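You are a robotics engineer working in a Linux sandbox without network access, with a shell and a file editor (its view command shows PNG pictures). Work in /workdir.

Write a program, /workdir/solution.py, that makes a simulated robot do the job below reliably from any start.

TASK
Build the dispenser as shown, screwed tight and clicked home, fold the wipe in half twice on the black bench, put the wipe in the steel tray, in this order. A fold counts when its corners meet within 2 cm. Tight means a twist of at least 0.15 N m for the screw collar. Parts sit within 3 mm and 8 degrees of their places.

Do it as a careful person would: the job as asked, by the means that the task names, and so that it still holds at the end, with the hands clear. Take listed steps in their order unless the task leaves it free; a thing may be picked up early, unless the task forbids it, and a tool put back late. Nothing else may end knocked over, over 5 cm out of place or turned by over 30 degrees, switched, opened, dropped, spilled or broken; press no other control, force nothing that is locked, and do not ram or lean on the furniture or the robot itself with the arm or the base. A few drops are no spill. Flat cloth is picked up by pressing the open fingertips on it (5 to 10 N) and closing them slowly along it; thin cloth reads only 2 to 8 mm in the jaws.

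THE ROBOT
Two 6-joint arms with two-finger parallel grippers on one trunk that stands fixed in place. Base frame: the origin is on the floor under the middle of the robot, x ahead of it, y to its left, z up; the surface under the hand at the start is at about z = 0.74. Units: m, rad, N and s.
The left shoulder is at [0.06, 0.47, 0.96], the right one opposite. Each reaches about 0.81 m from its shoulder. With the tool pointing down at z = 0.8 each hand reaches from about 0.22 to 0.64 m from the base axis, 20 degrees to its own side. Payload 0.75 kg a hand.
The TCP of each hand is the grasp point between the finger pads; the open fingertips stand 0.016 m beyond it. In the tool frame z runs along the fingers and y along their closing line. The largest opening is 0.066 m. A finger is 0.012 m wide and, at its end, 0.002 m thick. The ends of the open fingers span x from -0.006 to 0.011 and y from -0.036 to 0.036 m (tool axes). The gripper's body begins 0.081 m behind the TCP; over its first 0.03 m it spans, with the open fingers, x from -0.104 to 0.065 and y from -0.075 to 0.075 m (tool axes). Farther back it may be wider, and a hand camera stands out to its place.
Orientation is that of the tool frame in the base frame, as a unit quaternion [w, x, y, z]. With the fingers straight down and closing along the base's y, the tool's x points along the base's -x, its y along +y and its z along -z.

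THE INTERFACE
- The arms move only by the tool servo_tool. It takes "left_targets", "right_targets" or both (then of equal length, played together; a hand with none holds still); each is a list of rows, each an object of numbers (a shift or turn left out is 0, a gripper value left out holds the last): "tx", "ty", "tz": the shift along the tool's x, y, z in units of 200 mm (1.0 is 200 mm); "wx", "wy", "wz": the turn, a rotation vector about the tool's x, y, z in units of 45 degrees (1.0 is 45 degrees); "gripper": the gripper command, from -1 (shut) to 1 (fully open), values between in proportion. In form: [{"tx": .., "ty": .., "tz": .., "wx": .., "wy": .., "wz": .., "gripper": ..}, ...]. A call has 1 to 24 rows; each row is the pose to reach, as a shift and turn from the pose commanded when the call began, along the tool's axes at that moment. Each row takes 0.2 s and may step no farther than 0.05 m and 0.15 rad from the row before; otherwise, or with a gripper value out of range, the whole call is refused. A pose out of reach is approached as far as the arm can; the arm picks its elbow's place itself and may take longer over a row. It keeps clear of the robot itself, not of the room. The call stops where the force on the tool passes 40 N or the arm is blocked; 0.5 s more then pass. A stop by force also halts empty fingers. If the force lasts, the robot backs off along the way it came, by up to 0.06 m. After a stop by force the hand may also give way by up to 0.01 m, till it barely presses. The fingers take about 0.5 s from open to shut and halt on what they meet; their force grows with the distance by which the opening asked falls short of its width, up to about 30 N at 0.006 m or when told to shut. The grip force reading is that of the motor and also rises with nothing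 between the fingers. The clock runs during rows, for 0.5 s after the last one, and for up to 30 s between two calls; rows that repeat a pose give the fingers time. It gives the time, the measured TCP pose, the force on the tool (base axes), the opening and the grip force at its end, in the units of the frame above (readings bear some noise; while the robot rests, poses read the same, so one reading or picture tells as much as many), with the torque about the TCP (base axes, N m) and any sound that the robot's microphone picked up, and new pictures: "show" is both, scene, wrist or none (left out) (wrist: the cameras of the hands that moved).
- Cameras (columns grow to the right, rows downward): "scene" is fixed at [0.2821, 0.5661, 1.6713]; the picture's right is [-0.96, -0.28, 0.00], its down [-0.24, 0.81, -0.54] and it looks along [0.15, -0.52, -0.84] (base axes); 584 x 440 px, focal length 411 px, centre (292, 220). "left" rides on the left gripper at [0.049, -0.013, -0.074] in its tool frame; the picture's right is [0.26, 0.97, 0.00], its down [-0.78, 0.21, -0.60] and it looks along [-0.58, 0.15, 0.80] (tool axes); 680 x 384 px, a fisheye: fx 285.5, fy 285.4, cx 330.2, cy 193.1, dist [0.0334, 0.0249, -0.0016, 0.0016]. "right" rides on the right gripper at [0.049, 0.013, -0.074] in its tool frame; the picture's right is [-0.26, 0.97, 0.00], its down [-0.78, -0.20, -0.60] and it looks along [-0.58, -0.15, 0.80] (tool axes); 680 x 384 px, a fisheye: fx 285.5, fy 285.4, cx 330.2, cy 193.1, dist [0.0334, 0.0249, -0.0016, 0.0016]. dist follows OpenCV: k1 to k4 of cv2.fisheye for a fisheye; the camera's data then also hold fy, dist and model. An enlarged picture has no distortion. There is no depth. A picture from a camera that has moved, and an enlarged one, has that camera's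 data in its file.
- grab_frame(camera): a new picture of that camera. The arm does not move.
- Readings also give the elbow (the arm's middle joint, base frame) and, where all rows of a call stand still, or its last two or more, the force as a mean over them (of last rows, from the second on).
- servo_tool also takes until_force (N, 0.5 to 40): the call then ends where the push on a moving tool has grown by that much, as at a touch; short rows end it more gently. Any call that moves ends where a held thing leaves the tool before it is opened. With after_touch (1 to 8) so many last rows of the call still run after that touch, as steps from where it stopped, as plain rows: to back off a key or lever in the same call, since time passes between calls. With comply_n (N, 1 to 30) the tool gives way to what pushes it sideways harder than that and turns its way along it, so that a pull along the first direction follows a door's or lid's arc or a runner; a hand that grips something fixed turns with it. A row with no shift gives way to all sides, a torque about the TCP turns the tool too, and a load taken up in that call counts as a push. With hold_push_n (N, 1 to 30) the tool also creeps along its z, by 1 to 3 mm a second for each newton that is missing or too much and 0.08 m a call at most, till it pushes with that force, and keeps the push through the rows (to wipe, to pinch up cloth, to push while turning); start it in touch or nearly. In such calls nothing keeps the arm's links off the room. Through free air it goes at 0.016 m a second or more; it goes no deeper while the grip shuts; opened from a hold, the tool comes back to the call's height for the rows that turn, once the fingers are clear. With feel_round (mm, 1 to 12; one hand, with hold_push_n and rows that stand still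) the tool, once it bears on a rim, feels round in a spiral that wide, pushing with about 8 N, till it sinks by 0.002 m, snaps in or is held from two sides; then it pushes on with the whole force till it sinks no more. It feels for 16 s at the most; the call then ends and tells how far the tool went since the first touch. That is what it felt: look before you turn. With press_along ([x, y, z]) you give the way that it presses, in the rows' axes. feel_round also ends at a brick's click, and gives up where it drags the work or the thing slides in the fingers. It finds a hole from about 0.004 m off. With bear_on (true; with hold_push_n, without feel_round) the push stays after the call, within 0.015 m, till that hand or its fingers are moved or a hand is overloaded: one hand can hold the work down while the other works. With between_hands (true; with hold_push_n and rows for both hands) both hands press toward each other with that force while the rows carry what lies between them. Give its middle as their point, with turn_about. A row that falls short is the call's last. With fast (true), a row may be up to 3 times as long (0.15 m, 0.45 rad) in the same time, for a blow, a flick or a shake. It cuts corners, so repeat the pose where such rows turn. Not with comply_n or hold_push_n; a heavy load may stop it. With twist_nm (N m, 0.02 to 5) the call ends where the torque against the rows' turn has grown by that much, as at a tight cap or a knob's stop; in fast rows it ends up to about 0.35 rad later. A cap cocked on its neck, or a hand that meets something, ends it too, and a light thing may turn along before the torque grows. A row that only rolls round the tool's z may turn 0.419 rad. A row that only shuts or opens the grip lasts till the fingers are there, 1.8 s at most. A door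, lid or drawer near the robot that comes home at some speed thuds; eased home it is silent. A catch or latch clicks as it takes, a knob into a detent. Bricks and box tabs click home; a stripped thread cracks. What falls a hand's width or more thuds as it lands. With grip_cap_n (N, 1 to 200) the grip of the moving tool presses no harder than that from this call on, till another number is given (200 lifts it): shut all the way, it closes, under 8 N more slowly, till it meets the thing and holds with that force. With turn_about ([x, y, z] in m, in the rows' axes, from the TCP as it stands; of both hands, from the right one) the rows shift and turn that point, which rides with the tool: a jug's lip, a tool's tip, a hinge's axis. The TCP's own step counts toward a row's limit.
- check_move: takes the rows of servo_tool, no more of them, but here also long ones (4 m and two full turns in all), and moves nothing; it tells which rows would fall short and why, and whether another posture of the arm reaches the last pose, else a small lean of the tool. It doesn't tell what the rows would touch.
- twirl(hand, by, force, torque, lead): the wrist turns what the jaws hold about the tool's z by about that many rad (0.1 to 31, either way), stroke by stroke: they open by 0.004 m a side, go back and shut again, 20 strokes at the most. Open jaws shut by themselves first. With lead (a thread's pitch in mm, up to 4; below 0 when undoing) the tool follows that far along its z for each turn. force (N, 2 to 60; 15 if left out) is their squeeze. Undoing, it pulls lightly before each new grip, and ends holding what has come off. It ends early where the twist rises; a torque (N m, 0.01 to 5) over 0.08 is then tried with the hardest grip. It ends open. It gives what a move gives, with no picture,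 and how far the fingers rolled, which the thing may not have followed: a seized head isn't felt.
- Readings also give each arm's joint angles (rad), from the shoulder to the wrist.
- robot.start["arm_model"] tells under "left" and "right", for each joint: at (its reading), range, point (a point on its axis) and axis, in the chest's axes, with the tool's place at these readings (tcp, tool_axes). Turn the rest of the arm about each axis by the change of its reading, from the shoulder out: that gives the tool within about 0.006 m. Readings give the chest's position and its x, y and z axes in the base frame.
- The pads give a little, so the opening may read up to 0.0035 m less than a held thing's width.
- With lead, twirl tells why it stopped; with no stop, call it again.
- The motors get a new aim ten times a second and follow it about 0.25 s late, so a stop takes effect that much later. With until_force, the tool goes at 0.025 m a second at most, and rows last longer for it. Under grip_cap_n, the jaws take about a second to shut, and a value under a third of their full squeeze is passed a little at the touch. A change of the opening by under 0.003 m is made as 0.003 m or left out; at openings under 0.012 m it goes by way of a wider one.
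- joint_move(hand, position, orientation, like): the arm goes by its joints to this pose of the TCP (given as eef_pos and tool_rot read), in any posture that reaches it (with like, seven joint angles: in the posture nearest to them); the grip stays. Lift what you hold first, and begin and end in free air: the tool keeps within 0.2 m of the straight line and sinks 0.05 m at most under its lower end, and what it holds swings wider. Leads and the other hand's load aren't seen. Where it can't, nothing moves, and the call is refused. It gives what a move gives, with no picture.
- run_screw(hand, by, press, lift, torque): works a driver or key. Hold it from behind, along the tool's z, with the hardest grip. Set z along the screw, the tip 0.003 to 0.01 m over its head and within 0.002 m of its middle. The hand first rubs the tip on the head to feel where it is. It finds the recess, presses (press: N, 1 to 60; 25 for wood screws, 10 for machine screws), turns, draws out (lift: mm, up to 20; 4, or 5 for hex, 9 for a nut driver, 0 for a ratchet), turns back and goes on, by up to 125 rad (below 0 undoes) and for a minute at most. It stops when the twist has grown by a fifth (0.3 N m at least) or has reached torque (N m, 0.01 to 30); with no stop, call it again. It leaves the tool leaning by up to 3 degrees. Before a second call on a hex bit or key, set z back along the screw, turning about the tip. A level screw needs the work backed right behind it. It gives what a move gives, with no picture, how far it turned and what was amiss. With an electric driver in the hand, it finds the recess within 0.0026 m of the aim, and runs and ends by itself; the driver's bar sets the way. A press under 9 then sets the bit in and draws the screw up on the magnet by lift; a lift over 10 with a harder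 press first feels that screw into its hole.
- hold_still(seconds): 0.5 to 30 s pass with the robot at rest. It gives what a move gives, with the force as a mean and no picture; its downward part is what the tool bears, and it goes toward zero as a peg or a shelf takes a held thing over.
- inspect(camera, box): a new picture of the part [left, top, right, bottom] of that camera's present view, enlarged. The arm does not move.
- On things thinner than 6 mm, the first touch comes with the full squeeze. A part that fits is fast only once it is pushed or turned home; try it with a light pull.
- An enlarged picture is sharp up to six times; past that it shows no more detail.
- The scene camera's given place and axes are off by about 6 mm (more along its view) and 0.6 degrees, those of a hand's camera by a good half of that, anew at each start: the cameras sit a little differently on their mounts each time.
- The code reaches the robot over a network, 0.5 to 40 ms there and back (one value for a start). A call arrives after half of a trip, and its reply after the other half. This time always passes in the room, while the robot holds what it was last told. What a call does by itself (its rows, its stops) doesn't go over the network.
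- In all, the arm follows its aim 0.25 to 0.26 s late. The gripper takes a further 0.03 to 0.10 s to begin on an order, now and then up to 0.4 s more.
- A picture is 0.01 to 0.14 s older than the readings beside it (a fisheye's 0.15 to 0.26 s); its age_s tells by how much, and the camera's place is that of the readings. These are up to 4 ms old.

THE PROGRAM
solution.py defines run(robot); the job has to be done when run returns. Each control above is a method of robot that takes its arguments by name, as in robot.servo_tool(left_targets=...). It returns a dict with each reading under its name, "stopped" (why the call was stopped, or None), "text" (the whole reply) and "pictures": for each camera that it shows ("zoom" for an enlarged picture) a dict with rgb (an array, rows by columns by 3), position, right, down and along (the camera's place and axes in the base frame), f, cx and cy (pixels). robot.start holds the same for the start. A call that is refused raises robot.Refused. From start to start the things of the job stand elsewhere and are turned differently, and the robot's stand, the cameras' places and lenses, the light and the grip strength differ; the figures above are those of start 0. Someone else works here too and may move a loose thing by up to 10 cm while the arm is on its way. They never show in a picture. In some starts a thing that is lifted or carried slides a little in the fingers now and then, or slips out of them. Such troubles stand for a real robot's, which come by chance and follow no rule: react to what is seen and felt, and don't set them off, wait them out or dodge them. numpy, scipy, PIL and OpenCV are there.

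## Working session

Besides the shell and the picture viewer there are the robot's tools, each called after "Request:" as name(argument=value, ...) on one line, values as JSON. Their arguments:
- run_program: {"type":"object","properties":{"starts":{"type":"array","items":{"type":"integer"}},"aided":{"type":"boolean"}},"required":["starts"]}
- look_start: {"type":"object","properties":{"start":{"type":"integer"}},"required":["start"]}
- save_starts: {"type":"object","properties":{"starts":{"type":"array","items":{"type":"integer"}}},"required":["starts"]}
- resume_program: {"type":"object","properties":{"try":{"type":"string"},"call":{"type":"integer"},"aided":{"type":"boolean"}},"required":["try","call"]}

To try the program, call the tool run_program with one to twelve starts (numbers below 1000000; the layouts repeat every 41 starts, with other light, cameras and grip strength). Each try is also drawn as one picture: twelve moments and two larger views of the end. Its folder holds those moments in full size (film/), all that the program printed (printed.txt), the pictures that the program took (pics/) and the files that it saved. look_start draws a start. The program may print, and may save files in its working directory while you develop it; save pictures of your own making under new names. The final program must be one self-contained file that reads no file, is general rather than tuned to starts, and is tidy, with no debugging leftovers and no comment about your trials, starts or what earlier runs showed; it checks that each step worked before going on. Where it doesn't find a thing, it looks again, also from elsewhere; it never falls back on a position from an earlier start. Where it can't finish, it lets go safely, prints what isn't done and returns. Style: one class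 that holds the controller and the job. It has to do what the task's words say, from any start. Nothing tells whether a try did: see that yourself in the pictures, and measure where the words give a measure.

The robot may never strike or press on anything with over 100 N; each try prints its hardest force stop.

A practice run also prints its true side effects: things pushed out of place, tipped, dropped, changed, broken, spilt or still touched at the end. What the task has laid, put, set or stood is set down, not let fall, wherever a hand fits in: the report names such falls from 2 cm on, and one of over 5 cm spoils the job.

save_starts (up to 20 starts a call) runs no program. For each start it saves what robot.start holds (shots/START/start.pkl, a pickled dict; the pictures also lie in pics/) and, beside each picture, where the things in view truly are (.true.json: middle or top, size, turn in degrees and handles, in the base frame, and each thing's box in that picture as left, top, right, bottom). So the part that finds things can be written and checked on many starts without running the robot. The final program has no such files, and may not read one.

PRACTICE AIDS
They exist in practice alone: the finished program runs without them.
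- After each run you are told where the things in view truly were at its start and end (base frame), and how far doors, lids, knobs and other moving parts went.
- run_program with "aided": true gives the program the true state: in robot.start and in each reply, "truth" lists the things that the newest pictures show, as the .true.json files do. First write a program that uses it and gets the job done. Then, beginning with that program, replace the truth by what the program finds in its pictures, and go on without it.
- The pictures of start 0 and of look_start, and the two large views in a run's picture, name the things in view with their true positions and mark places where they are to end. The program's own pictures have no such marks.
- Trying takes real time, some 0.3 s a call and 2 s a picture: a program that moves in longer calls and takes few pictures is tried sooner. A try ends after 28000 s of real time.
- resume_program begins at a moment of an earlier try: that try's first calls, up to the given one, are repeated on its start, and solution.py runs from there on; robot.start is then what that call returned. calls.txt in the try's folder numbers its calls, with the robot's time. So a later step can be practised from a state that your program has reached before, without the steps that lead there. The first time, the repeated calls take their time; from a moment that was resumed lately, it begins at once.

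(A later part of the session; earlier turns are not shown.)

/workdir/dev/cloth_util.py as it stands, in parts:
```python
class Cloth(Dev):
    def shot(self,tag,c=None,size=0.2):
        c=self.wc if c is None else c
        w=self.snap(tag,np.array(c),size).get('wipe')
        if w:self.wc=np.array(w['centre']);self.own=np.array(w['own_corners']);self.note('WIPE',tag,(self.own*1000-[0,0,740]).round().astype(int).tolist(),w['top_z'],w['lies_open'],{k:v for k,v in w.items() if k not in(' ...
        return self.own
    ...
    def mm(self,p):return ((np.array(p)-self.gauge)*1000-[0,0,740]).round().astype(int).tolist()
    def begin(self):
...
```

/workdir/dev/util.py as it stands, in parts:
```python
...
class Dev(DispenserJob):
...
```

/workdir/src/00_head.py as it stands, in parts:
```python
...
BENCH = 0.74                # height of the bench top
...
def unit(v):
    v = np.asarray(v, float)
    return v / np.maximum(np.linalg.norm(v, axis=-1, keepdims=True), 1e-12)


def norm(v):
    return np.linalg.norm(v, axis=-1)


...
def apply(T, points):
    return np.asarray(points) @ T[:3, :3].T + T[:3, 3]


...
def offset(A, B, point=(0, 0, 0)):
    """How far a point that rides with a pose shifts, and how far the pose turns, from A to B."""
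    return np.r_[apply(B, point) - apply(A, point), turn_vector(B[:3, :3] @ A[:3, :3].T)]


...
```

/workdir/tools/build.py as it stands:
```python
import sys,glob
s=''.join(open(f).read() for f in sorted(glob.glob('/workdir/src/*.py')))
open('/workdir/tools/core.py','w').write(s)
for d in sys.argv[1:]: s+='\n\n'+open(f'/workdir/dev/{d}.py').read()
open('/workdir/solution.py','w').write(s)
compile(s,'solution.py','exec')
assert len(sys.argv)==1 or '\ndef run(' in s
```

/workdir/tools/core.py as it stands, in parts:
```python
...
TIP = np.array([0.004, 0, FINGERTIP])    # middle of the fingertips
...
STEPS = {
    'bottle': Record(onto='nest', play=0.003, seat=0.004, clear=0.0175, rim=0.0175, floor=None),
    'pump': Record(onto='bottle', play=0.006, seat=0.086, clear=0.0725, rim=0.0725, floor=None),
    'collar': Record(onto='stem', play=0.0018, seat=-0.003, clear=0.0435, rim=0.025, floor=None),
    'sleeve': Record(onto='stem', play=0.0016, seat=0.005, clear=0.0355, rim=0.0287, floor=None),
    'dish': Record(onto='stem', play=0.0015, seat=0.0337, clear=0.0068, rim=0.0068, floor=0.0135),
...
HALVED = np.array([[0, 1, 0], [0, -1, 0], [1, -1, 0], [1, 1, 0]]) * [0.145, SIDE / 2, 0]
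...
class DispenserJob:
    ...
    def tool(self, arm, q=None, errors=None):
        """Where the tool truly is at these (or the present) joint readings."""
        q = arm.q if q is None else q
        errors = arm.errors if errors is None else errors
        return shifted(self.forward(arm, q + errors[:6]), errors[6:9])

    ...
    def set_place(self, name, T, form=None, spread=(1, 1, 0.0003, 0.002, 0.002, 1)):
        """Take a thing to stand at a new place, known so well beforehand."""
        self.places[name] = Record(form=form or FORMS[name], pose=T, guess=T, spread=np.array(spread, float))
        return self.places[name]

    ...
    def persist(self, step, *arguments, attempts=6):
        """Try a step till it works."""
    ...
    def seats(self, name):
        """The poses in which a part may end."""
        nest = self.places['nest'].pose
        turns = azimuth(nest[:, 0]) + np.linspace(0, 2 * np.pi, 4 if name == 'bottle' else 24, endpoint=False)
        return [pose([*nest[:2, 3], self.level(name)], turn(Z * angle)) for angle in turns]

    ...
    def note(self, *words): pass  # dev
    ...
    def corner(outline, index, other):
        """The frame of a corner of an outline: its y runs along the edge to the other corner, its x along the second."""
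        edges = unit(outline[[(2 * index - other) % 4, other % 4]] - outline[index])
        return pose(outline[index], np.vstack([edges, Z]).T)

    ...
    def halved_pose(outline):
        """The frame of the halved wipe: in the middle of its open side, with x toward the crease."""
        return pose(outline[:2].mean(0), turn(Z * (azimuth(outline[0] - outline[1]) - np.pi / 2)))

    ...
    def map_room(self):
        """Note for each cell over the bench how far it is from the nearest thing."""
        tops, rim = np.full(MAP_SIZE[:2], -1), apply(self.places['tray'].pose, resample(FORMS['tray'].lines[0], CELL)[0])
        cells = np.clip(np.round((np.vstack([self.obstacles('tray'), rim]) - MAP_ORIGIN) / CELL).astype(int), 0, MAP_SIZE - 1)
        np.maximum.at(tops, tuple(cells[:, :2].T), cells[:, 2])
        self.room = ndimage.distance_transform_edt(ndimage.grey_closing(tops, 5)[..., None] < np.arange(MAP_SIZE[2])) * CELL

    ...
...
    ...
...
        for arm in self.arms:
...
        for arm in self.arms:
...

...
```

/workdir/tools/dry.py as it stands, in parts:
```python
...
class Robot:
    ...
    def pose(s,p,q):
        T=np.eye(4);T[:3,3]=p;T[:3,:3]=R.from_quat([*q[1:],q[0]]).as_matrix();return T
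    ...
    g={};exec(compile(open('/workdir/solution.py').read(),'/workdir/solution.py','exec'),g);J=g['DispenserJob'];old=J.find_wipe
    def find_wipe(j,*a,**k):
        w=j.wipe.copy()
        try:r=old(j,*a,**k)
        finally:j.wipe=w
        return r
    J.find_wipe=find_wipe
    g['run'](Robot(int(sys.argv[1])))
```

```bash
        costs += 3 * np.repeat(twists, len(LEANS)) ** 2
        if watch:
            here, around = self.tool(route.arm), apply(target, lathe((0, 15), (0, 40))[::6])
            around = apply(here, (around - T[:, None, :3, 3]) @ T[:, :3, :3]).reshape(-1, 3)
            costs -= 5 * self.in_sight(self.imagine(route.arm, here), around).reshape(len(T), -1).mean(1)
        stance = self.stance(route.arm, target, route.style.gap, [spot], yaws, leans, costs, before=before)  # dev
        stance.rest = np.degrees(np.abs(turn_vector(self.tiptoe(0, stance.yaw, stance.lean)[:3, :3] @ wanted.T) @ target[:3, 1::-1]))  # dev
        return stance  # dev
        return self.stance(route.arm, target, route.style.gap, [spot], yaws, leans, costs, before=before)

    def plan_route(self, arm, source, target, style, limit):
        """How a hand, either way round, can bring a part of the wipe from source to target at a cost under the limit."""
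        best, way = Record(cost=np.inf), azimuth(source[:3, 3] - arm.shoulder)
        if limit <= 0 or max(norm(T[:2, 3] - arm.shoulder[:2]) for T in (source, target)) > REACH:
            return best
        for yaw in way + wrap(self.bisector(source) - way + np.array([0, np.pi])):
            route = Record(arm=arm, source=source, target=target, style=style, yaw=yaw,
                           turn=wrap(azimuth(target[:, 1]) - azimuth(source[:, 1])))
            route.pinch, ends = self.pinching(route), [stops[-1] for stops, _, _ in style.legs.values()]
            route.cost = route.pinch.cost
            for stop in (ends[-1], *ends[:-1][:2]):
                if route.cost < min(limit, best.cost):
                    route.cost += self.passing(route, stop).cost
            if route.cost < min(limit, best.cost):
                best = route
        return best

    def plan_routes(self, before, after, sources, targets, style, limit):
        """How both hands can bring two corners of one outline to two corners of another."""
        plan = Record(cost=0, routes=[])
        for arm, way in zip(self.arms, (1, -1)):
            plan.routes.append(self.plan_route(arm, self.corner(before, *sources[::way]), self.corner(after, *targets[::way]),
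                                               style, limit - plan.cost))
            plan.cost += plan.routes[-1].cost
        return plan

    def plan_laying(self, outline, limit):
        """How to draw the folded wipe by its closed corner over the rim of the tray and into its middle."""
        best, tray, source = Record(cost=np.inf), self.places['tray'].pose, self.corner(outline, 2, 3)
        for way in np.pi / 2 + wrap(azimuth(tray[:, 0]), np.pi / 2) + np.array([-0.6, 0.6]):
            change = wrap(way - self.bisector(source))
            target = pose(tray[:3, 3] - heading(way) * 0.105, turn(Z * change) @ source[:3, :3])
            tail = apply(source, (0.07, 0.07, 0)) - target[:3, 3]
            cost = 2 * change ** 2 + 30 * np.cross(tail, heading(way))[2] ** 2
            route = self.plan_route(self.right, source, target, TRAY_LAYING, min(limit, best.cost) - cost)
            if route.cost < np.inf:
                best = Record(cost=cost + route.cost, routes=[route])
        return best

    def plan_second_fold(self, outline, limit):
        """How to turn one end of the halved wipe over onto the other; the first route is that on its open side."""
        best, outline = Record(cost=np.inf), apply(self.halved_pose(outline), HALVED)
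        for end, haul in product(([0, 3], [1, 2]), HAULS):
            sources = sorted(end, key=lambda i: -outline[i, 1])
            targets = [i ^ 1 for i in sources]
            after = outline + unit(outline[sources[0]] - outline[targets[0]]) * haul
            after[sources] += 0.43 * (after[targets] - after[sources])
            room, bound = self.spare_room(after), min(limit, best.cost)
            if room > 0.008:
                plan = self.plan_routes(outline, after, sources, targets, SECOND_FOLD, bound)
                after[sources] = after[targets] + unit(after[sources] - after[targets]) * SIDE / 2
                result = after[sorted(targets) + end[::-1]]
                cost = plan.cost + 0.02 / room
                cost += self.plan_laying(result, bound - cost).cost
                if cost < bound:
                    best = Record(cost=cost, work=self.fold_again, routes=plan.routes[::1 if sources == end else -1], result=result)
        return best

    def rate_sites(self):
        """Note the places that have room for the halved wipe, and what the second fold costs at and round each."""
        outlines = [apply(pose((x, y, BENCH), turn(Z * yaw)), HALVED)
                    for x, y, yaw in np.mgrid[0.22:0.62:0.02, -0.28:0.2:0.02, -np.pi:np.pi:np.pi / 12].reshape(3, -1).T]
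        outlines.sort(key=lambda outline: norm(outline.mean(0)[:2] - [0.45, 0]))
        sites = [Record(outline=outline, room=room) for outline in outlines if (room := self.spare_room(outline)) > 0.015][:900]
        costs = np.array([self.plan_second_fold(site.outline, 60).cost for site in sites])
        ends = np.array([site.outline[:2].ravel() for site in sites])
        for site, cost, end in zip(sites, costs, ends):
            site.cost = cost + 40 / (1 + np.sum(costs[norm(ends - end) < 0.065] < np.inf))
        self.sites = sorted(sites, key=lambda site: site.cost)

    def plan_slide(self, outline, limit):
        """How one hand can slide the halved wipe to a place where it can be folded again."""
        best, start, options = Record(cost=np.inf), self.halved_pose(outline), []
        for site in takewhile(lambda site: site.cost + SLIDING < limit, self.sites):
            change = offset(start, self.halved_pose(site.outline), HALVED.mean(0))
            options.append((site.cost + 0.04 / site.room + SLIDING + 40 * norm(change[:3]) + 12 * abs(change[5]), change, site))
        for cost, change, site in sorted(options, key=lambda option: option[0])[:12]:
            shares = np.linspace(0, 1, int(max(norm(change[:3]) / 0.04, abs(change[5]) / 0.3)) + 2)
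            poses = [shifted(turned(start, change[3:] * share, outline.mean(0)), change[:3] * share) for share in shares]
            if cost > min(limit, best.cost) or any(self.spare_room(apply(T, HALVED)) < 0.004 for T in poses[1:]):
                continue
            ahead = change[:3] @ start[:3, :3]
            spot = HALVED.mean(0) + ahead / (norm(ahead) + 0.1 * abs(change[5]) + 0.001) * [0.03, 0.08, 0]
            for arm, yaw in product(self.arms, np.arange(-4, 5) * np.pi / 2 + azimuth(start[:, 0])):
                total, stances = cost + 2 * np.sin(yaw - azimuth(start[:, 0])) ** 2, []
                for T, share in zip(poses, shares):
                    if total < min(limit, best.cost):
                        stances.append(self.pressing(arm, T, [spot], yaw + change[5] * share))
                        total += stances[-1].cost
                if total < min(limit, best.cost):
                    best = Record(cost=total, work=self.slide, routes=stances, result=site.outline)
        return best

    def plan_first_fold(self, outline, limit):
        """How to lift the open wipe by one side, lay half of it down and bring that side back onto the other."""
        best = Record(cost=np.inf)
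        for site, i in product(self.sites, range(4)):
            way, bound = 1 if outline[i - 1, 1] > outline[i, 1] else -1, min(limit, best.cost) - 0.04 / site.room
            if abs(wrap(azimuth(site.outline[1] - site.outline[0]) - azimuth(outline[i] - outline[i - 1]))) < 1.3:
                plan = self.plan_routes(outline, site.outline, [(i - 1) % 4, i][::way], [0, 1][::way], FIRST_FOLD,
                                        bound - min(site.cost, self.sites[0].cost + SLIDING))
                cost = plan.cost + min(site.cost, self.plan_slide(site.outline, min(site.cost, bound - plan.cost)).cost)
                if cost < bound:
                    best = Record(cost=cost + 0.04 / site.room, work=self.fold_once, routes=plan.routes, result=site.outline)
        return best

    # ------------------------------------------------------------------ handling the wipe

    @staticmethod
    def displaced(stance, shift):
        return Record(**{**vars(stance), 'point': stance.point + shift})

    def hover(self, stance, opening):
        self.travel(stance.arm, self.tiptoe(stance.point + Z * 0.035, stance.yaw, stance.lean), opening)

    def make_way(self, stance):
        """Take the other hand away if it is near where this one is to work."""
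        other = self.arms[stance.arm is self.left]
        if norm(self.tool(other)[:3, 3] - stance.point) < 0.3:
            self.park(other)

    def touch_down(self, stance):
        """Set the open fingertips on the bench and bear on them."""
        arm, goal = stance.arm, self.tiptoe(stance.point, stance.yaw, stance.lean)
        self.move(arm, shifted(goal, Z * 0.012), speed=0.01, relax=True)
        self.settle(arm, shifted(goal, Z * 0.012), TIP, 0.0015)
        self.move(arm, shifted(goal, -Z * 0.001), speed=0.005, free=False, steady=True)
        for _ in range(4):
            before = self.tool(arm)
            self.press(arm, TIP, 4)
            self.note('touch', arm.name, offset(goal, before, TIP)[:3], offset(goal, self.tool(arm), TIP)[:3], 'roll', self.tool(arm)[2, 1], arm.force)  # dev
            if offset(before, self.tool(arm), TIP)[2] > -0.0012:
                break

    def gather(self, routes):
        """Shut the jaws slowly along the bench, giving way inward as the corners rise between them."""
        starts = [self.tool(route.arm) for route in routes]
        for _ in range(4):
            widths, moves = np.r_[np.arange(0, max(route.arm.width for route in routes), 0.005)[::-1], 0, 0], []
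            for route, start in zip(routes, starts):
                arm, give = route.arm, route.source[:3, :3] @ (X + Y) * route.style.give
                openings = np.minimum(widths, arm.width)
                path = [self.joints(arm, shifted(start, give * (1 - opening / route.style.opening))) for opening in openings]
                moves.append((arm, path + self.loading(arm, TIP, 3), openings))
            if not self.drive(moves, free=False, steady=True, grip_cap_n=200)['stopped']:
                break

    def carry(self, stops, speed, force=0.0):
        """Move the hands together through the stops, each a list of stances; the fingertips go straight."""
        arms, postures, rows = [stance.arm for stance in stops[0]], np.array([list(map(self.posture, stop)) for stop in stops]), []
        for before, after in zip(postures, postures[1:]):
            ends = [(self.tool(arm, a), self.tool(arm, b)) for arm, a, b in zip(arms, before, after)]
            length = max(max(norm(offset(A, B, TIP)[:3]) / speed, angle_between(A, B) / max(0.08, 2.4 * speed)) for A, B in ends)
            for share in self.eased(length):
                poses = map(self.tool, arms, before + share * (after - before))
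                rows.append([self.joints(arm, shifted(T, apply(A + share * (B - A) - T, TIP)))
                             for arm, T, (A, B) in zip(arms, poses, ends)])
        paths = np.swapaxes(np.add(rows, [self.loading(arm, TIP, force) for arm in arms]), 0, 1)
        for _ in range(4):
            if not self.drive([(arm, path, None) for arm, path in zip(arms, paths)], free=False)['stopped']:
                return
            paths = paths[:, sum(norm(path - arm.q) for arm, path in zip(arms, paths)).argmin():]
        raise Mishap('a hand is blocked')

    def follow(self, routes, leg):
        """Move the hands through a leg of their routes."""
        ways, ((*stops, last), speed, watchers) = [], routes[0].style.legs[leg]
        for index, route in enumerate(routes):
            way = [route.stance]
            for stop in stops:
                way.append(self.passing(route, stop, way[-1]))
            route.stance = self.passing(route, last, way[-1], index < watchers)
            ways.append(way + [route.stance])
        self.note('stances', leg, *[[(round(s.cost), 'bend', *map(round, s.rest), 'yaw', round(np.degrees(s.yaw)), *(np.linalg.solve(r.target[:3, :3], s.lean)[:2] * 100).round().astype(int).tolist()) for s in way[1:]] for r, way in zip(routes, ways)])  # dev
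        self.carry(list(zip(*ways)), speed)
        self.probe('wipe', leg)  # dev

    def straddle(self, route):
        """Set a hand's fingertips on either side of the corner that it is to pinch."""
        self.hover(self.pinching(route), route.style.opening)
        miss = self.find_corner(route.arm, route.source, 0.04)
        if miss is None:
            self.hover(self.displaced(self.pinching(route), route.source[:3, :3] @ [-0.012, -0.012, 0.025]), route.style.opening)
            miss = self.find_corner(route.arm, route.source, 0.04)
        if miss is None:
            raise Mishap('a corner of the wipe is not where it was')
        route.source = shifted(route.source, miss)
        route.stance = route.pinch = self.pinching(route)
        self.note('stance', route.arm.name, route.stance.point, 'yaw', np.degrees(route.stance.yaw), 'lean', route.stance.lean @ heading(self.bisector(route.source)), 'cost', route.stance.cost, 'seen', miss)  # dev
        self.touch_down(route.stance)

    def pinch(self, routes):
        """Take hold of the wipe where the routes begin and lift it a little."""
        self.routes = routes  # dev
        for _ in range(4):
            for route in routes:
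                self.straddle(route)
            self.gather(routes)
            down = [self.displaced(route.stance, apply(self.tool(route.arm), TIP) - route.stance.point) for route in routes]
            for route, stance in zip(routes, down):
                route.stance = self.displaced(stance, route.source[:3, :3] @ [0.005, 0, 0.035])
            self.carry([down, [route.stance for route in routes]], 0.012)
            for route in routes:
                self.anchor(route.arm)
            self.note('WIDTHS', *[route.arm.width for route in routes])  # dev
            routes = [route for route in routes if not 0.0006 < route.arm.width < 0.012]
            if not routes:
                return
        raise Mishap("the wipe can't be pinched")

    def release(self, routes):
        """Open the jaws no more than the cloth needs and draw the fingers out of it."""
        for stance in (route.stance for route in routes):
            self.settle(stance.arm, self.tiptoe(stance.point, stance.yaw, stance.lean), TIP, 0.002)
        self.probe('wipe', 'down')  # dev
        self.call('servo_tool', **{route.arm.name + '_targets': [{'gripper': self.grip_value(route.style.slack)}] * 3
                                   for route in routes})
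        for route in routes:
            self.carry([[route.stance], [self.displaced(route.stance, route.target[:3, :3] @ route.style.exit)]], 0.01)
        self.probe('wipe', 'laid')  # dev

    def aim_at_corners(self, routes, reach):
        """Look where the two corners lie that the held ones are to meet; tells whether they lie flat and near by."""
        misses = [self.find_corner(route.arm, route.target, reach, bluntness=0.005) for route in routes]
        if any(miss is None for miss in misses):
            return False
        along = routes[0].target[:3, 0]
        ahead = np.outer(misses @ along, along)
        for route, shift in zip(routes, ahead + (misses - ahead).mean(0)):
            route.target = shifted(route.target, shift)
        return True

    def fold_once(self, routes):
        """Let the open wipe hang from two corners, lay its lower half on the bench and the upper half on that."""
        self.pinch(routes)
        for _ in range(5):
            for leg in ('hang', 'land', 'return'):
                self.follow(routes, leg)
            if self.aim_at_corners(routes, 0.045):
                break
        self.follow(routes, 'approach')
        self.aim_at_corners(routes, 0.025)
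        self.follow(routes, 'lay')
        self.release(routes)

    def fold_again(self, routes):
        """Draw the halved wipe back by one end, turn that end over onto the other and smooth both sides."""
        (first, second), along, across = routes, *routes[0].target[:3, :2].T
        planned = np.array([route.source[:3, 3] for route in routes])
        self.pinch(routes)
        misses = [route.source[:3, 3] for route in routes] - planned
        skew = along * (along @ (misses[1] - misses[0]))
        first.target, second.target = shifted(first.target, misses[0]), shifted(second.target, misses[0] + skew)
        self.follow(routes, 'haul')
        self.follow(routes, 'return')
        miss = self.find_corner(first.arm, shifted(first.target, along * 0.022), 0.06)
        aside = SIDE_ALLOWANCE + (0 if miss is None else 0.7 * miss @ across)
        second.target, pivot = shifted(second.target, -2 * skew), apply(first.target, (0.27, 0.07, 0))
        for route in routes:
            route.target = turned(route.target, np.cross(across, along) * aside / 0.24, pivot)
        self.follow(routes, 'lay')
        self.release(routes)
        for route in routes:
            self.smooth(route.target)
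            self.probe('wipe', 'smooth')  # dev

    def smooth(self, corner):
        """Walk the fingertips from the crease to a corner: the rear one pins the wipe while the other strokes ahead."""
        options = [self.pressing(arm, corner, [(0.1, 0.02, 0), (0.03, 0.02, 0)], azimuth(corner[:, 1]) + half_turns * np.pi)
                   for arm in self.arms for half_turns in (-1, 0, 1)]
        stance, ahead = min(options, key=lambda option: option.cost), -corner[:3, 0]
        if stance.cost > 130:
            return
        arm, openings, start = stance.arm, np.linspace(0.013, 0.063, 10), self.tiptoe(stance.point, stance.yaw, stance.lean)
        self.note('smooth', arm.name, stance.cost, stance.lean)  # dev
        self.make_way(stance)
        self.hover(self.displaced(stance, Z * 0.005), openings[0])
        self.touch_down(self.displaced(stance, Z * 0.003))
        rear = stance.point - ahead * openings[0] / 2
        for step in range(3):
            way = 1 - 2 * (step % 2)
            pin = rear + ahead * (step // 2 * np.ptp(openings) + step % 2 * openings[-1])
            pin[2] = BENCH + offset(start, self.tool(arm), TIP)[2] - abs(self.tool(arm)[2, 1]) * arm.width / 2 - 0.001
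            widths, tilt = np.pad(openings[::way], 1, 'edge'), np.cross(ahead, Z) * way * 0.08
            path = [self.joints(arm, turned(shifted(start, pin - stance.point + ahead * way * width / 2), tilt, pin))
                    for width in widths]
            self.drive([(arm, path + self.loading(arm, TIP, 3), widths)], free=False)
            T = self.tool(arm)  # dev
            self.note('walk', step, *sorted([apply(inverse(corner) @ T, TIP + Y * s * arm.width / 2) for s in (1, -1)], key=lambda p: -p[0]), arm.force)  # dev
        self.rise(arm, 0.04)

    def slide(self, stances):
        """Press both fingertips on the wipe and take it along over the bench."""
        arm = stances[0].arm
        self.hover(stances[0], OPENING)
        self.touch_down(stances[0])
        for before, after in zip(stances, stances[1:]):
            sunk = offset(self.tiptoe(before.point, before.yaw, before.lean), self.tool(arm), TIP)[2]
            self.carry([[self.displaced(stance, Z * sunk)] for stance in (before, after)], 0.008, force=7)
            self.note('slide', arm.name, offset(self.tiptoe(after.point, after.yaw, after.lean), self.tool(arm), TIP), arm.force)  # dev
        self.rise(arm, 0.04)
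        self.probe('wipe', 'slid')  # dev

    def stand_back(self):
        """Let go of the wipe, if a hand still holds it, and take both hands away."""
        for arm in self.arms:
            if arm.width < 0.012:
                self.jaws(arm, 0.03)
        for arm in self.arms:
            self.park(arm)

    def fold_wipe(self):
        """Work on the wipe till a look shows it folded twice."""
        for attempt in range(8):
            self.stand_back()
            outline = self.find_wipe()
            folds = round(4 - self.sides(outline).sum() / SIDE)
            self.probe('wipe', 'found')  # dev
            if folds == 2:
                return
            for limit in (100, 400):
                plan = (self.plan_first_fold, self.plan_second_fold)[folds](outline, limit)
                if folds == 1 and attempt < 5:
                    plan = min(plan, self.plan_slide(outline, min(limit, plan.cost)), key=lambda each: each.cost)
                if plan.cost < np.inf:
                    break
            else:
                raise Unfinished('the arms have no room to fold the wipe')
            self.outlines.insert(0, plan.result)
            self.planned(plan)  # dev
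            plan.work(plan.routes)
        raise Unfinished("the wipe doesn't stay folded")

    def lay_in_tray(self):
        """Draw the folded wipe into the tray and see that none of it is left outside."""
        self.stand_back()
        self.find_tray()
        plan = self.plan_laying(self.find_wipe(), 600)
        if plan.cost == np.inf:
            raise Unfinished("the folded wipe can't be reached")
        self.planned(plan)  # dev
        self.pinch(plan.routes)
        self.follow(plan.routes, 'lift')
        self.follow(plan.routes, 'lay')
        self.release(plan.routes)
        centre = self.places['tray'].pose[:3, 3]
        views = self.overlook(centre + Y * 0.1)
        outside, _ = self.cloth(views, centre, 0.4, 0.002)
        self.show_cloth('tray', views, centre, 0.4, 0.002, outside)  # dev
        self.note('OUTSIDE', len(outside))  # dev
        if len(outside) > 1500:
            raise Mishap('the wipe is not in the tray')

    def show_cloth(self, *words): pass  # dev
    def planned(self, *words): pass  # dev
    def seen(self, *words): pass  # dev
E
python - <<'E'
import sys;sys.path.insert(0,'tools')
from ed import *
f='src/06_parts.py';s=open(f).read();i=s.index('# How a hand handles a corner')
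s=s[:i]+'''# How a hand handles a corner of the wipe. Each leg of its way has stops, a speed and the number of hands that then look
# at their targets. A stop is given from the target: the fingertips' place (along the wipe's side, across toward the other
# hand, up), how far the corner should have swivelled and turned over since it was pinched, and how much that matters.
FIRST_FOLD = Record(gap=0.13, opening=0.052, bite=0.012, give=0.011, lean=0, slack=0.018, exit=(0, 0, 0.045), legs={
    'hang': ([(-0.038, 0.016, 0.325, 0.8, 0, 1)], 0.02, 0),
    'land': ([(0.152, 0.016, 0.125, 0.8, 0, 1)], 0.044, 0),
    'return': ([(0.12, 0.016, 0.1, 0.6, 0, 1), (0.078, 0.016, 0.066, 0.4, 0, 1)], 0.02, 2),
    'approach': ([(0.044, 0.016, 0.043, 0.1, 0, 1), (0.02, 0.016, 0.027, 0, 0, 2)], 0.012, 2),
    'lay': ([(0.011, 0.016, 0.012, 0, 0, 2)], 0.012, 0)})
SECOND_FOLD = Record(gap=0.053, opening=OPENING, bite=0.015, give=0.008, lean=0.5, slack=0.024, exit=(-0.02, -0.02, 0.04), legs={
    'haul': ([(0.251, 0.021, 0.115, 0, 1, 2)], 0.02, 0),
    'return': ([(0.226, 0.021, 0.095, 0, 1, 2), (0.18, 0.021, 0.09, 0, 1.4, 2)], 0.02, 1),
    'lay': ([(0.1, 0.022, 0.064, 0, 2.2, 2), (0.064, 0.025, 0.04, 0, 3, 2), (0.037, 0.026, 0.015, 0, 3, 2)], 0.012, 0)})
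TRAY_LAYING = Record(gap=np.inf, opening=OPENING, bite=0.012, give=0.01, lean=0, slack=0.024, exit=(0, 0, 0.05), legs={
    'lift': ([(0.19, 0.19, 0.045, 0, 0, 1)], 0.014, 0),
    'lay': ([(0.11, 0.11, 0.045, 0, 0, 1), (0.05, 0.05, 0.03, 0, 0, 1), (0.015, 0.015, 0.014, 0, 0, 2)], 0.014, 0)})
HAULS = 0.135, 0.085            # how far the halved wipe may be drawn back as its end is turned over
SIDE_ALLOWANCE = 0.006          # that end settles toward the open side by so much
SLIDING = 15.0                  # what it costs to slide the halved wipe elsewhere
REACH = 0.76                    # no corner farther from a shoulder, over the bench, can be handled
'''
open(f,'w').write(s)
sub('src/00_head.py','from itertools import product','from itertools import product, takewhile')
sub('src/10_class.py',"""        self.sounds = ''""","""        self.room = None        # map of the free room over the bench
        self.sites = []         # where the halved wipe may lie
        self.outlines = []      # corners of the wipe: as it is supposed to lie and, during a step, as it lay before
        self.sounds = ''""")
E
cat > dev/plan3.py <<'E'
def built(j):
    for n in STEPS:
        j.places.pop(n);j.set_place('stem' if n=='pump' else n,j.seats(n)[0])
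def main(j,robot):
    j.begin();built(j);j.map_room();t=time.time();j.rate_sites();t1=time.time();p=j.plan_first_fold(j.wipe,100)
    f=lambda P:(P[:,:2]*1000).round().astype(int).tolist()
    g=lambda p:' '.join('%s%s%.1f'%(r.arm.name[0],'oi'[int(np.cos(r.yaw-j.bisector(r.source))<0)],r.cost) for r in p.routes)
    out=[j.layout,'%.0f+%.0fs'%(t1-t,time.time()-t1),len(j.sites),sum(s.cost<np.inf for s in j.sites),'%.0f'%j.sites[0].cost]
    if p.cost<np.inf:
        out+=['%.1f'%p.cost,g(p),'turn %.0f'%np.degrees(p.routes[0].turn),f(p.result[:2])]
        q=j.plan_second_fold(p.result,100);s=j.plan_slide(p.result,min(100,q.cost))
        if s.cost<q.cost:
            d=offset(j.halved_pose(p.result),j.halved_pose(s.result),HALVED.mean(0))
            out+=['SLIDE',s.routes[0].arm.name,(d[:2]*1000).round(),round(np.degrees(d[5])),f(s.result[:2])];q=j.plan_second_fold(s.result,100)
        out+=[g(q),f(q.result)]
    print(*out)
E
cat tools/off.py | head -30; python tools/build.py cache util cloth_util plan3 && export OMP_NUM_THREADS=1 OPENBLAS_NUM_THREADS=1 && time (echo 0 13 11 12| tr ' ' '\n' | xargs -P2 -I{} python tools/dry.py {})
```

```text
import sys,pickle,json,time; sys.path.insert(0,'/workdir/tools')
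import core
from core import *
np.set_printoptions(precision=4,suppress=True,linewidth=200)
def job(path):
    st=pickle.load(open(path,'rb'));return DispenserJob(Record(start=st))
def draw(j,view,items,scale=1,im=None,others=()):
    if im is None: im=cv2.resize(view.rgb[...,::-1].clip(0,255).astype(np.uint8),None,fx=scale,fy=scale,interpolation=cv2.INTER_AREA if scale<1 else cv2.INTER_CUBIC).copy()
    for form,T in items:
        e=j.edges(view,form,T,others)
        if not len(e.points):continue
        px,n=j.edge_pixels(view,e,T)
        for p,o in zip(px,e.outline): cv2.circle(im,tuple(np.round(((p+.5)*scale-.5)*16).astype(int).tolist()),14,(0,255,255) if o else (255,0,255),-1,cv2.LINE_AA,4)
    return im
def grid(ims,cols,out):
    ims=list(ims);h=max(i.shape[0] for i in ims);w=max(i.shape[1] for i in ims)
    ims=[np.pad(i,((0,h-i.shape[0]),(0,w-i.shape[1]),(0,0))) for i in ims]
    while len(ims)%cols:ims.append(ims[0]*0)
    cv2.imwrite(out,np.vstack([np.hstack(ims[i:i+cols]) for i in range(0,len(ims),cols)]))
STARTS=[1,2,5,6,8,10,11,12,13,14,16,19]
NAMES=dict(bottle='dispenser bottle',pump='dispenser pump',sleeve='travel lock sleeve',collar='screw collar',dish='pump dish',cover='dust cover',wipe='wipe',tray='steel tray',stand='pump stand',leaflet='dispenser leaflet')
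def survey(s,run='010'):
    d=f'/workdir/runs/{run}_start{s}/';j=job(d+'start.pkl');log=pickle.load(open(d+'log.pkl','rb'));T={}
    for l in [j.robot.start]+log:T.update({t['name']:t for t in l['truth']})
    return j,[j.make_view(getattr(j,l['arm']),l['pic']) for l in log],dict({k:T.get(v) for k,v in NAMES.items()},nest=None)
def tview(path):
    """path of a tNN_*.jpg -> job, view, record"""
    import os,glob,io
    d=os.path.dirname(path);j=state(sorted(glob.glob(d+'/state_*.pkl'))[0]);t=pickle.load(open(d+'/'+os.path.basename(path).split('_')[0]+'.pkl','rb'))
    v=Record(**t['view']);del v.smooth;v.arm=getattr(j,v.arm);v.arm.errors=t['errors'];v.rgb=cv2.imdecode(v.rgb,1).astype(np.float32);t['others']=[(FORMS[k],T) for k,T in t['others']];return j,v,t
13 11+10s 470 67 21 54.0 lo3.3 ri4.7 turn 72 [[374, -141], [666, -219]] ro6.8 lo17.1 [[536, -184], [573, -44], [427, -5], [390, -145]]
0 54+4s 900 342 18 26.9 lo2.1 ro0.8 turn -43 [[527, 147], [313, -67]] lo8.0 ro10.8 [[432, 52], [534, -51], [427, -158], [325, -55]]
11 23+23s 900 80 23 48.6 lo2.5 ro1.9 turn 61 [[329, -124], [591, -276]] ro6.7 lo19.1 [[474, -208], [547, -83], [416, -7], [343, -132]]
12 43+2s 900 107 23 30.2 lo2.6 ro2.4 turn -51 [[393, -127], [607, 87]] ro10.4 lo7.9 [[512, -8], [409, 94], [302, -13], [405, -115]]
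real	1m45.876s
user	2m53.429s
sys	0m0.609s
```

```bash
cd /workdir && cat > dev/spy2.py <<'E'
class Spy:
    def __init__(s,robot,job):s.r=robot;s.j=job;s.start=robot.start;s.Refused=robot.Refused
    def __getattr__(s,name):
        def f(**a):
            r=getattr(s.r,name)(**a)
            for w in r.get('truth',None) or []:
                if w['name']=='wipe' and r.get('pictures'):s.j.own=np.array(w['own_corners']);s.j.wc=np.array(w['centre'])
            return r
        return f
def fmt(P):return ' '.join('('+' '.join(str(int(round(v))) for v in p*1000)+')' for p in P)
def seen(j,arm,corner,miss,bare,blunt):
    d=j.own+j.gauge-corner[:3,3];low=d[(d[:,2]<0.02)&(norm(d)<0.09)];R=corner[:3,:3]
    j.note('SEEN',j.phase,arm.name[0],fmt([(miss@R)[:2]]),'truth',fmt(low@R),'bare',bare,'blunt %.1f'%(blunt*1000),'#%d'%(j.n-1))
def layers(j,tag,C,ids):
    P=apply(np.linalg.inv(C),(j.own+j.gauge)[ids]);j.note('STACK',j.phase,tag,fmt(np.vstack([P[0],P[1:]-P[0]])),'max',round(1000*norm(P[:,None]-P).max()))
def ends(j,tag):
    c=j.own+j.gauge
    for ids,o in((j.order[:2],j.order[3]),(j.order[:1:-1],j.order[0])):
        y=unit((c[o]-c[ids[0]])*[1,1,0]);x=np.cross(y,Z);x*=np.sign(x@(j.wc+j.gauge-c[o]))
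        layers(j,tag,pose([*c[ids[0],:2],BENCH],np.c_[x,y,Z]),ids)
def planned(j,p):
    w=getattr(p,'work',None);j.phase=3 if w is None else {'fold_once':1,'fold_again':2,'slide':9}[w.__name__]
    j.note('PLAN',j.phase,'%.1f'%p.cost,*['%s%.1f'%(r.arm.name[0],r.cost) for r in p.routes],j.mm(p.result) if w else '')
    if j.phase==1:
        a,b=[int(np.argmin(norm(j.own-r.source[:3,3]))) for r in p.routes];j.order=[(2*a-b)%4,a,b,(2*b-a)%4]
    if j.phase==2 and norm(j.own[j.order[2]]-p.routes[0].source[:3,3])>0.1:j.order=j.order[::-1]
def probe(j,name,tag):
    if name!='wipe':return Dev.probe(j,name,tag)
    if tag not in('down','laid','smooth','slid','found'):return
    j.shot(tag,j.wc,0.17 if j.phase in(0,1,9) else 0.13)
    if tag=='down':
        for r in j.routes:
            I=np.linalg.inv(r.target);tip=apply(j.tool(r.arm),TIP)
            j.note('AT',j.phase,tag,r.arm.name[0],'tip',fmt([apply(I,tip)]),'corners',fmt([apply(I,p) for p in j.own+j.gauge if norm(p-tip)<0.07]),'w','%.1f'%(r.arm.width*1000))
    elif j.phase in(1,9):ends(j,tag)
    elif j.phase==2:layers(j,tag,j.routes[0].target,j.order)
    elif j.phase==3:
        T=j.routes[0].target;layers(j,tag,pose(apply(T,(0.15,0.15,0.004)),T[:3,:3]*[-1,-1,1]),j.order)
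Cloth.seen=seen;Cloth.planned=planned;Cloth.probe=probe;Cloth.phase=0
def built(j,keep):
    for n in STEPS:
        p=j.places.pop(n);j.set_place('stem' if n=='pump' else n,j.seats(n)[0])
        if keep:j.places['loose '+n]=p
E
cat > dev/cloth18.py <<'E'
old_slide=Cloth.plan_slide
def plan_slide(j,outline,limit):
    if j.phase==1 and j.layout in(0,2,19):
        keep=j.sites;lo,rot={0:(0.05,0),2:(0.08,0.2),19:(0.04,0.45)}[j.layout]
        d=[offset(j.halved_pose(outline),j.halved_pose(s.outline),HALVED.mean(0)) for s in keep]
        j.sites=[s for s,x in zip(keep,d) if norm(x[:3])>lo and abs(x[5])>rot];p=old_slide(j,outline,100);j.sites=keep;p.cost-=50;return p
    return old_slide(j,outline,limit)
Cloth.plan_slide=plan_slide
def main(j,robot):
    j.robot=Spy(robot,j);j.begin();built(j,j.layout not in(11,13,14,47,12));j.outlines=[j.wipe];j.map_room();j.rate_sites()
    j.persist(j.fold_wipe,attempts=3);j.persist(j.lay_in_tray,attempts=2);j.stand_back();j.shot('end',j.wc,0.13)
E
python - <<'E'
s=open('tools/dry.py').read()
i=s.index('    def find_wipe(j')
s=s[:i]+'''    def find_wipe(j,*a,**k):
        w=j.outlines[0].copy()
        try:old(j,*a,**k)
        except g['Unfinished']:pass
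        j.outlines=[w];return w
    J.find_wipe=find_wipe;oc=J.find_corner;ot=J.find_tray
    def find_corner(j,*a,**k):oc(j,*a,**k);return np.zeros(3)
    def find_tray(j):
        t=j.places['tray']
        try:ot(j)
        except g['Mishap']:pass
        j.places['tray']=t;j.map_room()
    J.find_corner=find_corner;J.find_tray=find_tray
    g['run'](Robot(int(sys.argv[1])))
'''
open('tools/dry.py','w').write(s)
E
cat > tmp/dr.sh <<'E'
export OMP_NUM_THREADS=1 OPENBLAS_NUM_THREADS=1
echo $@ | tr ' ' '\n' | xargs -P2 -I{} python tools/dry.py {} 2>&1 | tail -8
for s in $@; do echo "== $s"; grep -E "PLAN|stance|smooth [lr]|Error|Mishap|MISHAP|slide" tmp/dry/$s/log.txt| cut -d' ' -f3- | cut -c1-200; done
E
python tools/build.py cache util cloth_util spy2 cloth18 && time bash tmp/dr.sh 19 13
```

```text
Unfinished: the wipe is not in the tray

Trying again: the wipe is not in the tray.
                                ~~~~~~~~~^^^^^^^^^^^^^^^^^^^^^^^^^^
  File "/workdir/solution.py", line 1200, in persist
    raise Unfinished(mishap) from None
Unfinished: the wipe is not in the tray

== 19
PLAN 1 29.0 l3.2 r0.8 ((564 127 0) (350 -87 0) (452 -190 0) (666 25 0))
stance left [0.382 0.087 0.74 ] yaw -44.7057 lean 0.0500 cost 0.4556 seen [0. 0. 0.]
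stance right [ 0.385 -0.192  0.74 ] yaw 45.3105 lean -0.1000 cost 0.4316 seen [0. 0. 0.]
stances hang ((0 bend 30 3 yaw -135 53 11)) ((0 bend 0 18 yaw 45 0 21))
stances land ((2 bend 61 10 yaw -135 106 21)) ((0 bend 6 12 yaw 46 11 11))
stances return ((1 bend 48 10 yaw -124 85 21) (-2 bend 35 12 yaw -141 64 0)) ((0 bend 1 18 yaw 34 0 21) (-4 bend 46 4 yaw 20 -85 0))
stances approach ((0 bend 22 2 yaw -96 42 0) (-4 bend 16 8 yaw -90 32 -11)) ((0 bend 2 10 yaw 5 -11 11) (-4 bend 10 10 yaw 0 11 11))
stances lay ((1 bend 16 8 yaw -90 32 -11)) ((0 bend 4 4 yaw 0 0 0))
PLAN 9 -2.2 r0.4 r0.3 r0.3 ((623 39 0) (330 -39 0) (368 -179 0) (661 -101 0))
slide right [ -7.9  -4.4 -76.2 -23.4  16.    5.3] [ 0.4 -0.7  0.4]
slide right [-11.1  -6.1 -92.4 -29.9  31.7  -1.4] [ 0.4 -0.7  0.4]
PLAN 2 18.1 l8.0 r7.1 ((493 4 0) (530 -136 0) (384 -175 0) (346 -35 0))
stance left [ 0.352 -0.05   0.74 ] yaw -30.0000 lean 0.5500 cost 0.5834 seen [0. 0. 0.]
stance right [ 0.382 -0.161  0.74 ] yaw 60.0000 lean 0.7500 cost 1.0780 seen [0. 0. 0.]
stances haul ((0 bend 2 3 yaw -18 59 46)) ((0 bend 3 1 yaw 44 32 55))
stances return ((0 bend 5 4 yaw -16 45 50) (-1 bend 72 6 yaw -21 -32 55)) ((0 bend 3 1 yaw 44 32 55) (0 bend 2 4 yaw 37 75 67))
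stances lay ((2 bend 33 22 yaw 33 54 95) (6 bend 50 76 yaw 76 36 84) (7 bend 51 87 yaw 83 18 73)) ((2 bend 33 18 yaw 4 59 76) (5 bend 34 71 yaw -67 8 95) (6 bend 45 74 yaw -59 12 80))
smooth right 0.8603 [-0.106  0.437  0.   ]
smooth right 0.4761 [-58.6 243.    0. ]
PLAN 3 2.0 r0.7 
stance right [ 0.396 -0.16   0.74 ] yaw -120.0000 lean 0.2000 cost 0.5977 seen [0. 0. 0.]
stances lift ((0 bend 10 3 yaw -125 32 9))
stances lay ((0 bend 2 1 yaw -125 18 12) (0 bend 6 0 yaw -124 3 15) (0 bend 6 0 yaw -124 3 15))
MISHAP the wipe is not in the tray
PLAN 3 2.0 r0.7 
stance right [ 0.396 -0.16   0.74 ] yaw -120.0000 lean 0.2000 cost 0.5977 seen [0. 0. 0.]
stances lift ((0 bend 10 3 yaw -125 32 9))
stances lay ((0 bend 2 1 yaw -125 18 12) (0 bend 6 0 yaw -124 3 15) (0 bend 6 0 yaw -124 3 15))
MISHAP the wipe is not in the tray
== 13
PLAN 1 54.0 l3.3 r4.7 ((378 -138 0) (671 -216 0) (708 -76 0) (416 2 0))
stance left [0.371 0.006 0.74 ] yaw -42.8116 lean 0.2000 cost 0.6130 seen [0. 0. 0.]
stance right [ 0.383 -0.271  0.74 ] yaw -132.8878 lean 0.1000 cost 0.6890 seen [0. 0. 0.]
stances hang ((1 bend 38 37 yaw -20 -71 81)) ((1 bend 48 18 yaw -17 84 -24))
stances land ((0 bend 3 7 yaw -17 -7 33)) ((2 bend 59 23 yaw -18 102 -35))
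stances return ((0 bend 6 8 yaw -5 -7 33) (-3 bend 47 6 yaw 2 -76 5)) ((2 bend 50 26 yaw -29 88 -39) (-3 bend 26 31 yaw -11 55 -32))
stances approach ((0 bend 26 15 yaw 21 -36 41) (-3 bend 22 32 yaw 26 -28 70)) ((1 bend 26 14 yaw -56 51 -17) (0 bend 17 16 yaw -62 37 -21))
stances lay ((1 bend 25 24 yaw 26 -32 55)) ((1 bend 17 16 yaw -62 37 -21))
PLAN 2 37.3 r6.8 l17.1 ((540 -181 0) (578 -41 0) (431 -2 0) (394 -142 0))
stance right [ 0.392 -0.13   0.74 ] yaw 30.0000 lean 0.8000 cost 1.1921 seen [0. 0. 0.]
stance left [ 0.422 -0.019  0.74 ] yaw -60.0000 lean 0.5000 cost 1.3847 seen [0. 0. 0.]
stances haul ((0 bend 1 8 yaw 13 34 69)) ((0 bend 13 0 yaw -47 36 41))
stances return ((0 bend 2 0 yaw 14 30 54) (-1 bend 67 6 yaw -2 -65 48)) ((0 bend 13 7 yaw -44 32 55) (1 bend 29 4 yaw -29 28 70))
stances lay ((1 bend 21 13 yaw -27 68 92) (4 bend 57 54 yaw -52 61 62) (5 bend 67 50 yaw -46 47 66)) ((6 bend 68 36 yaw 7 1 62) (14 bend 43 119 yaw 90 -54 33) (12 bend 2 108 yaw 118 -47 66))
smooth right 0.4242 [ 58.6 243.    0. ]
smooth right 0.9753 [0.117 0.486 0.   ]
PLAN 3 12.1 r1.9 
stance right [ 0.436 -0.02   0.74 ] yaw -60.0000 lean -0.2500 cost 1.4995 seen [0. 0. 0.]
stances lift ((1 bend 7 27 yaw 57 -5 30))
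stances lay ((0 bend 2 8 yaw 56 -15 -3) (0 bend 3 0 yaw 55 -12 -17) (0 bend 3 0 yaw 55 -12 -17))
MISHAP the wipe is not in the tray
PLAN 3 12.1 r1.9 
stance right [ 0.436 -0.02   0.74 ] yaw -60.0000 lean -0.2500 cost 1.4995 seen [0. 0. 0.]
stances lift ((1 bend 7 27 yaw 57 -5 30))
stances lay ((0 bend 2 8 yaw 56 -15 -3) (0 bend 3 0 yaw 55 -12 -17) (0 bend 3 0 yaw 55 -12 -17))
MISHAP the wipe is not in the tray
real	1m15.531s
user	1m50.414s
sys	0m0.892s
```

```bash
cd /workdir && ls && wc -l src/*.py solution.py
```

```text
dev
pics
runs
shots
solution.py
src
start0
tmp
tools
   106 src/00_head.py
    72 src/05_shapes.py
   112 src/06_parts.py
    37 src/10_class.py
   227 src/20_arm.py
   223 src/30_vision.py
   199 src/40_survey.py
   106 src/50_plan.py
   466 src/60_build.py
   548 src/70_wipe.py
  2259 solution.py
  4355 total
```

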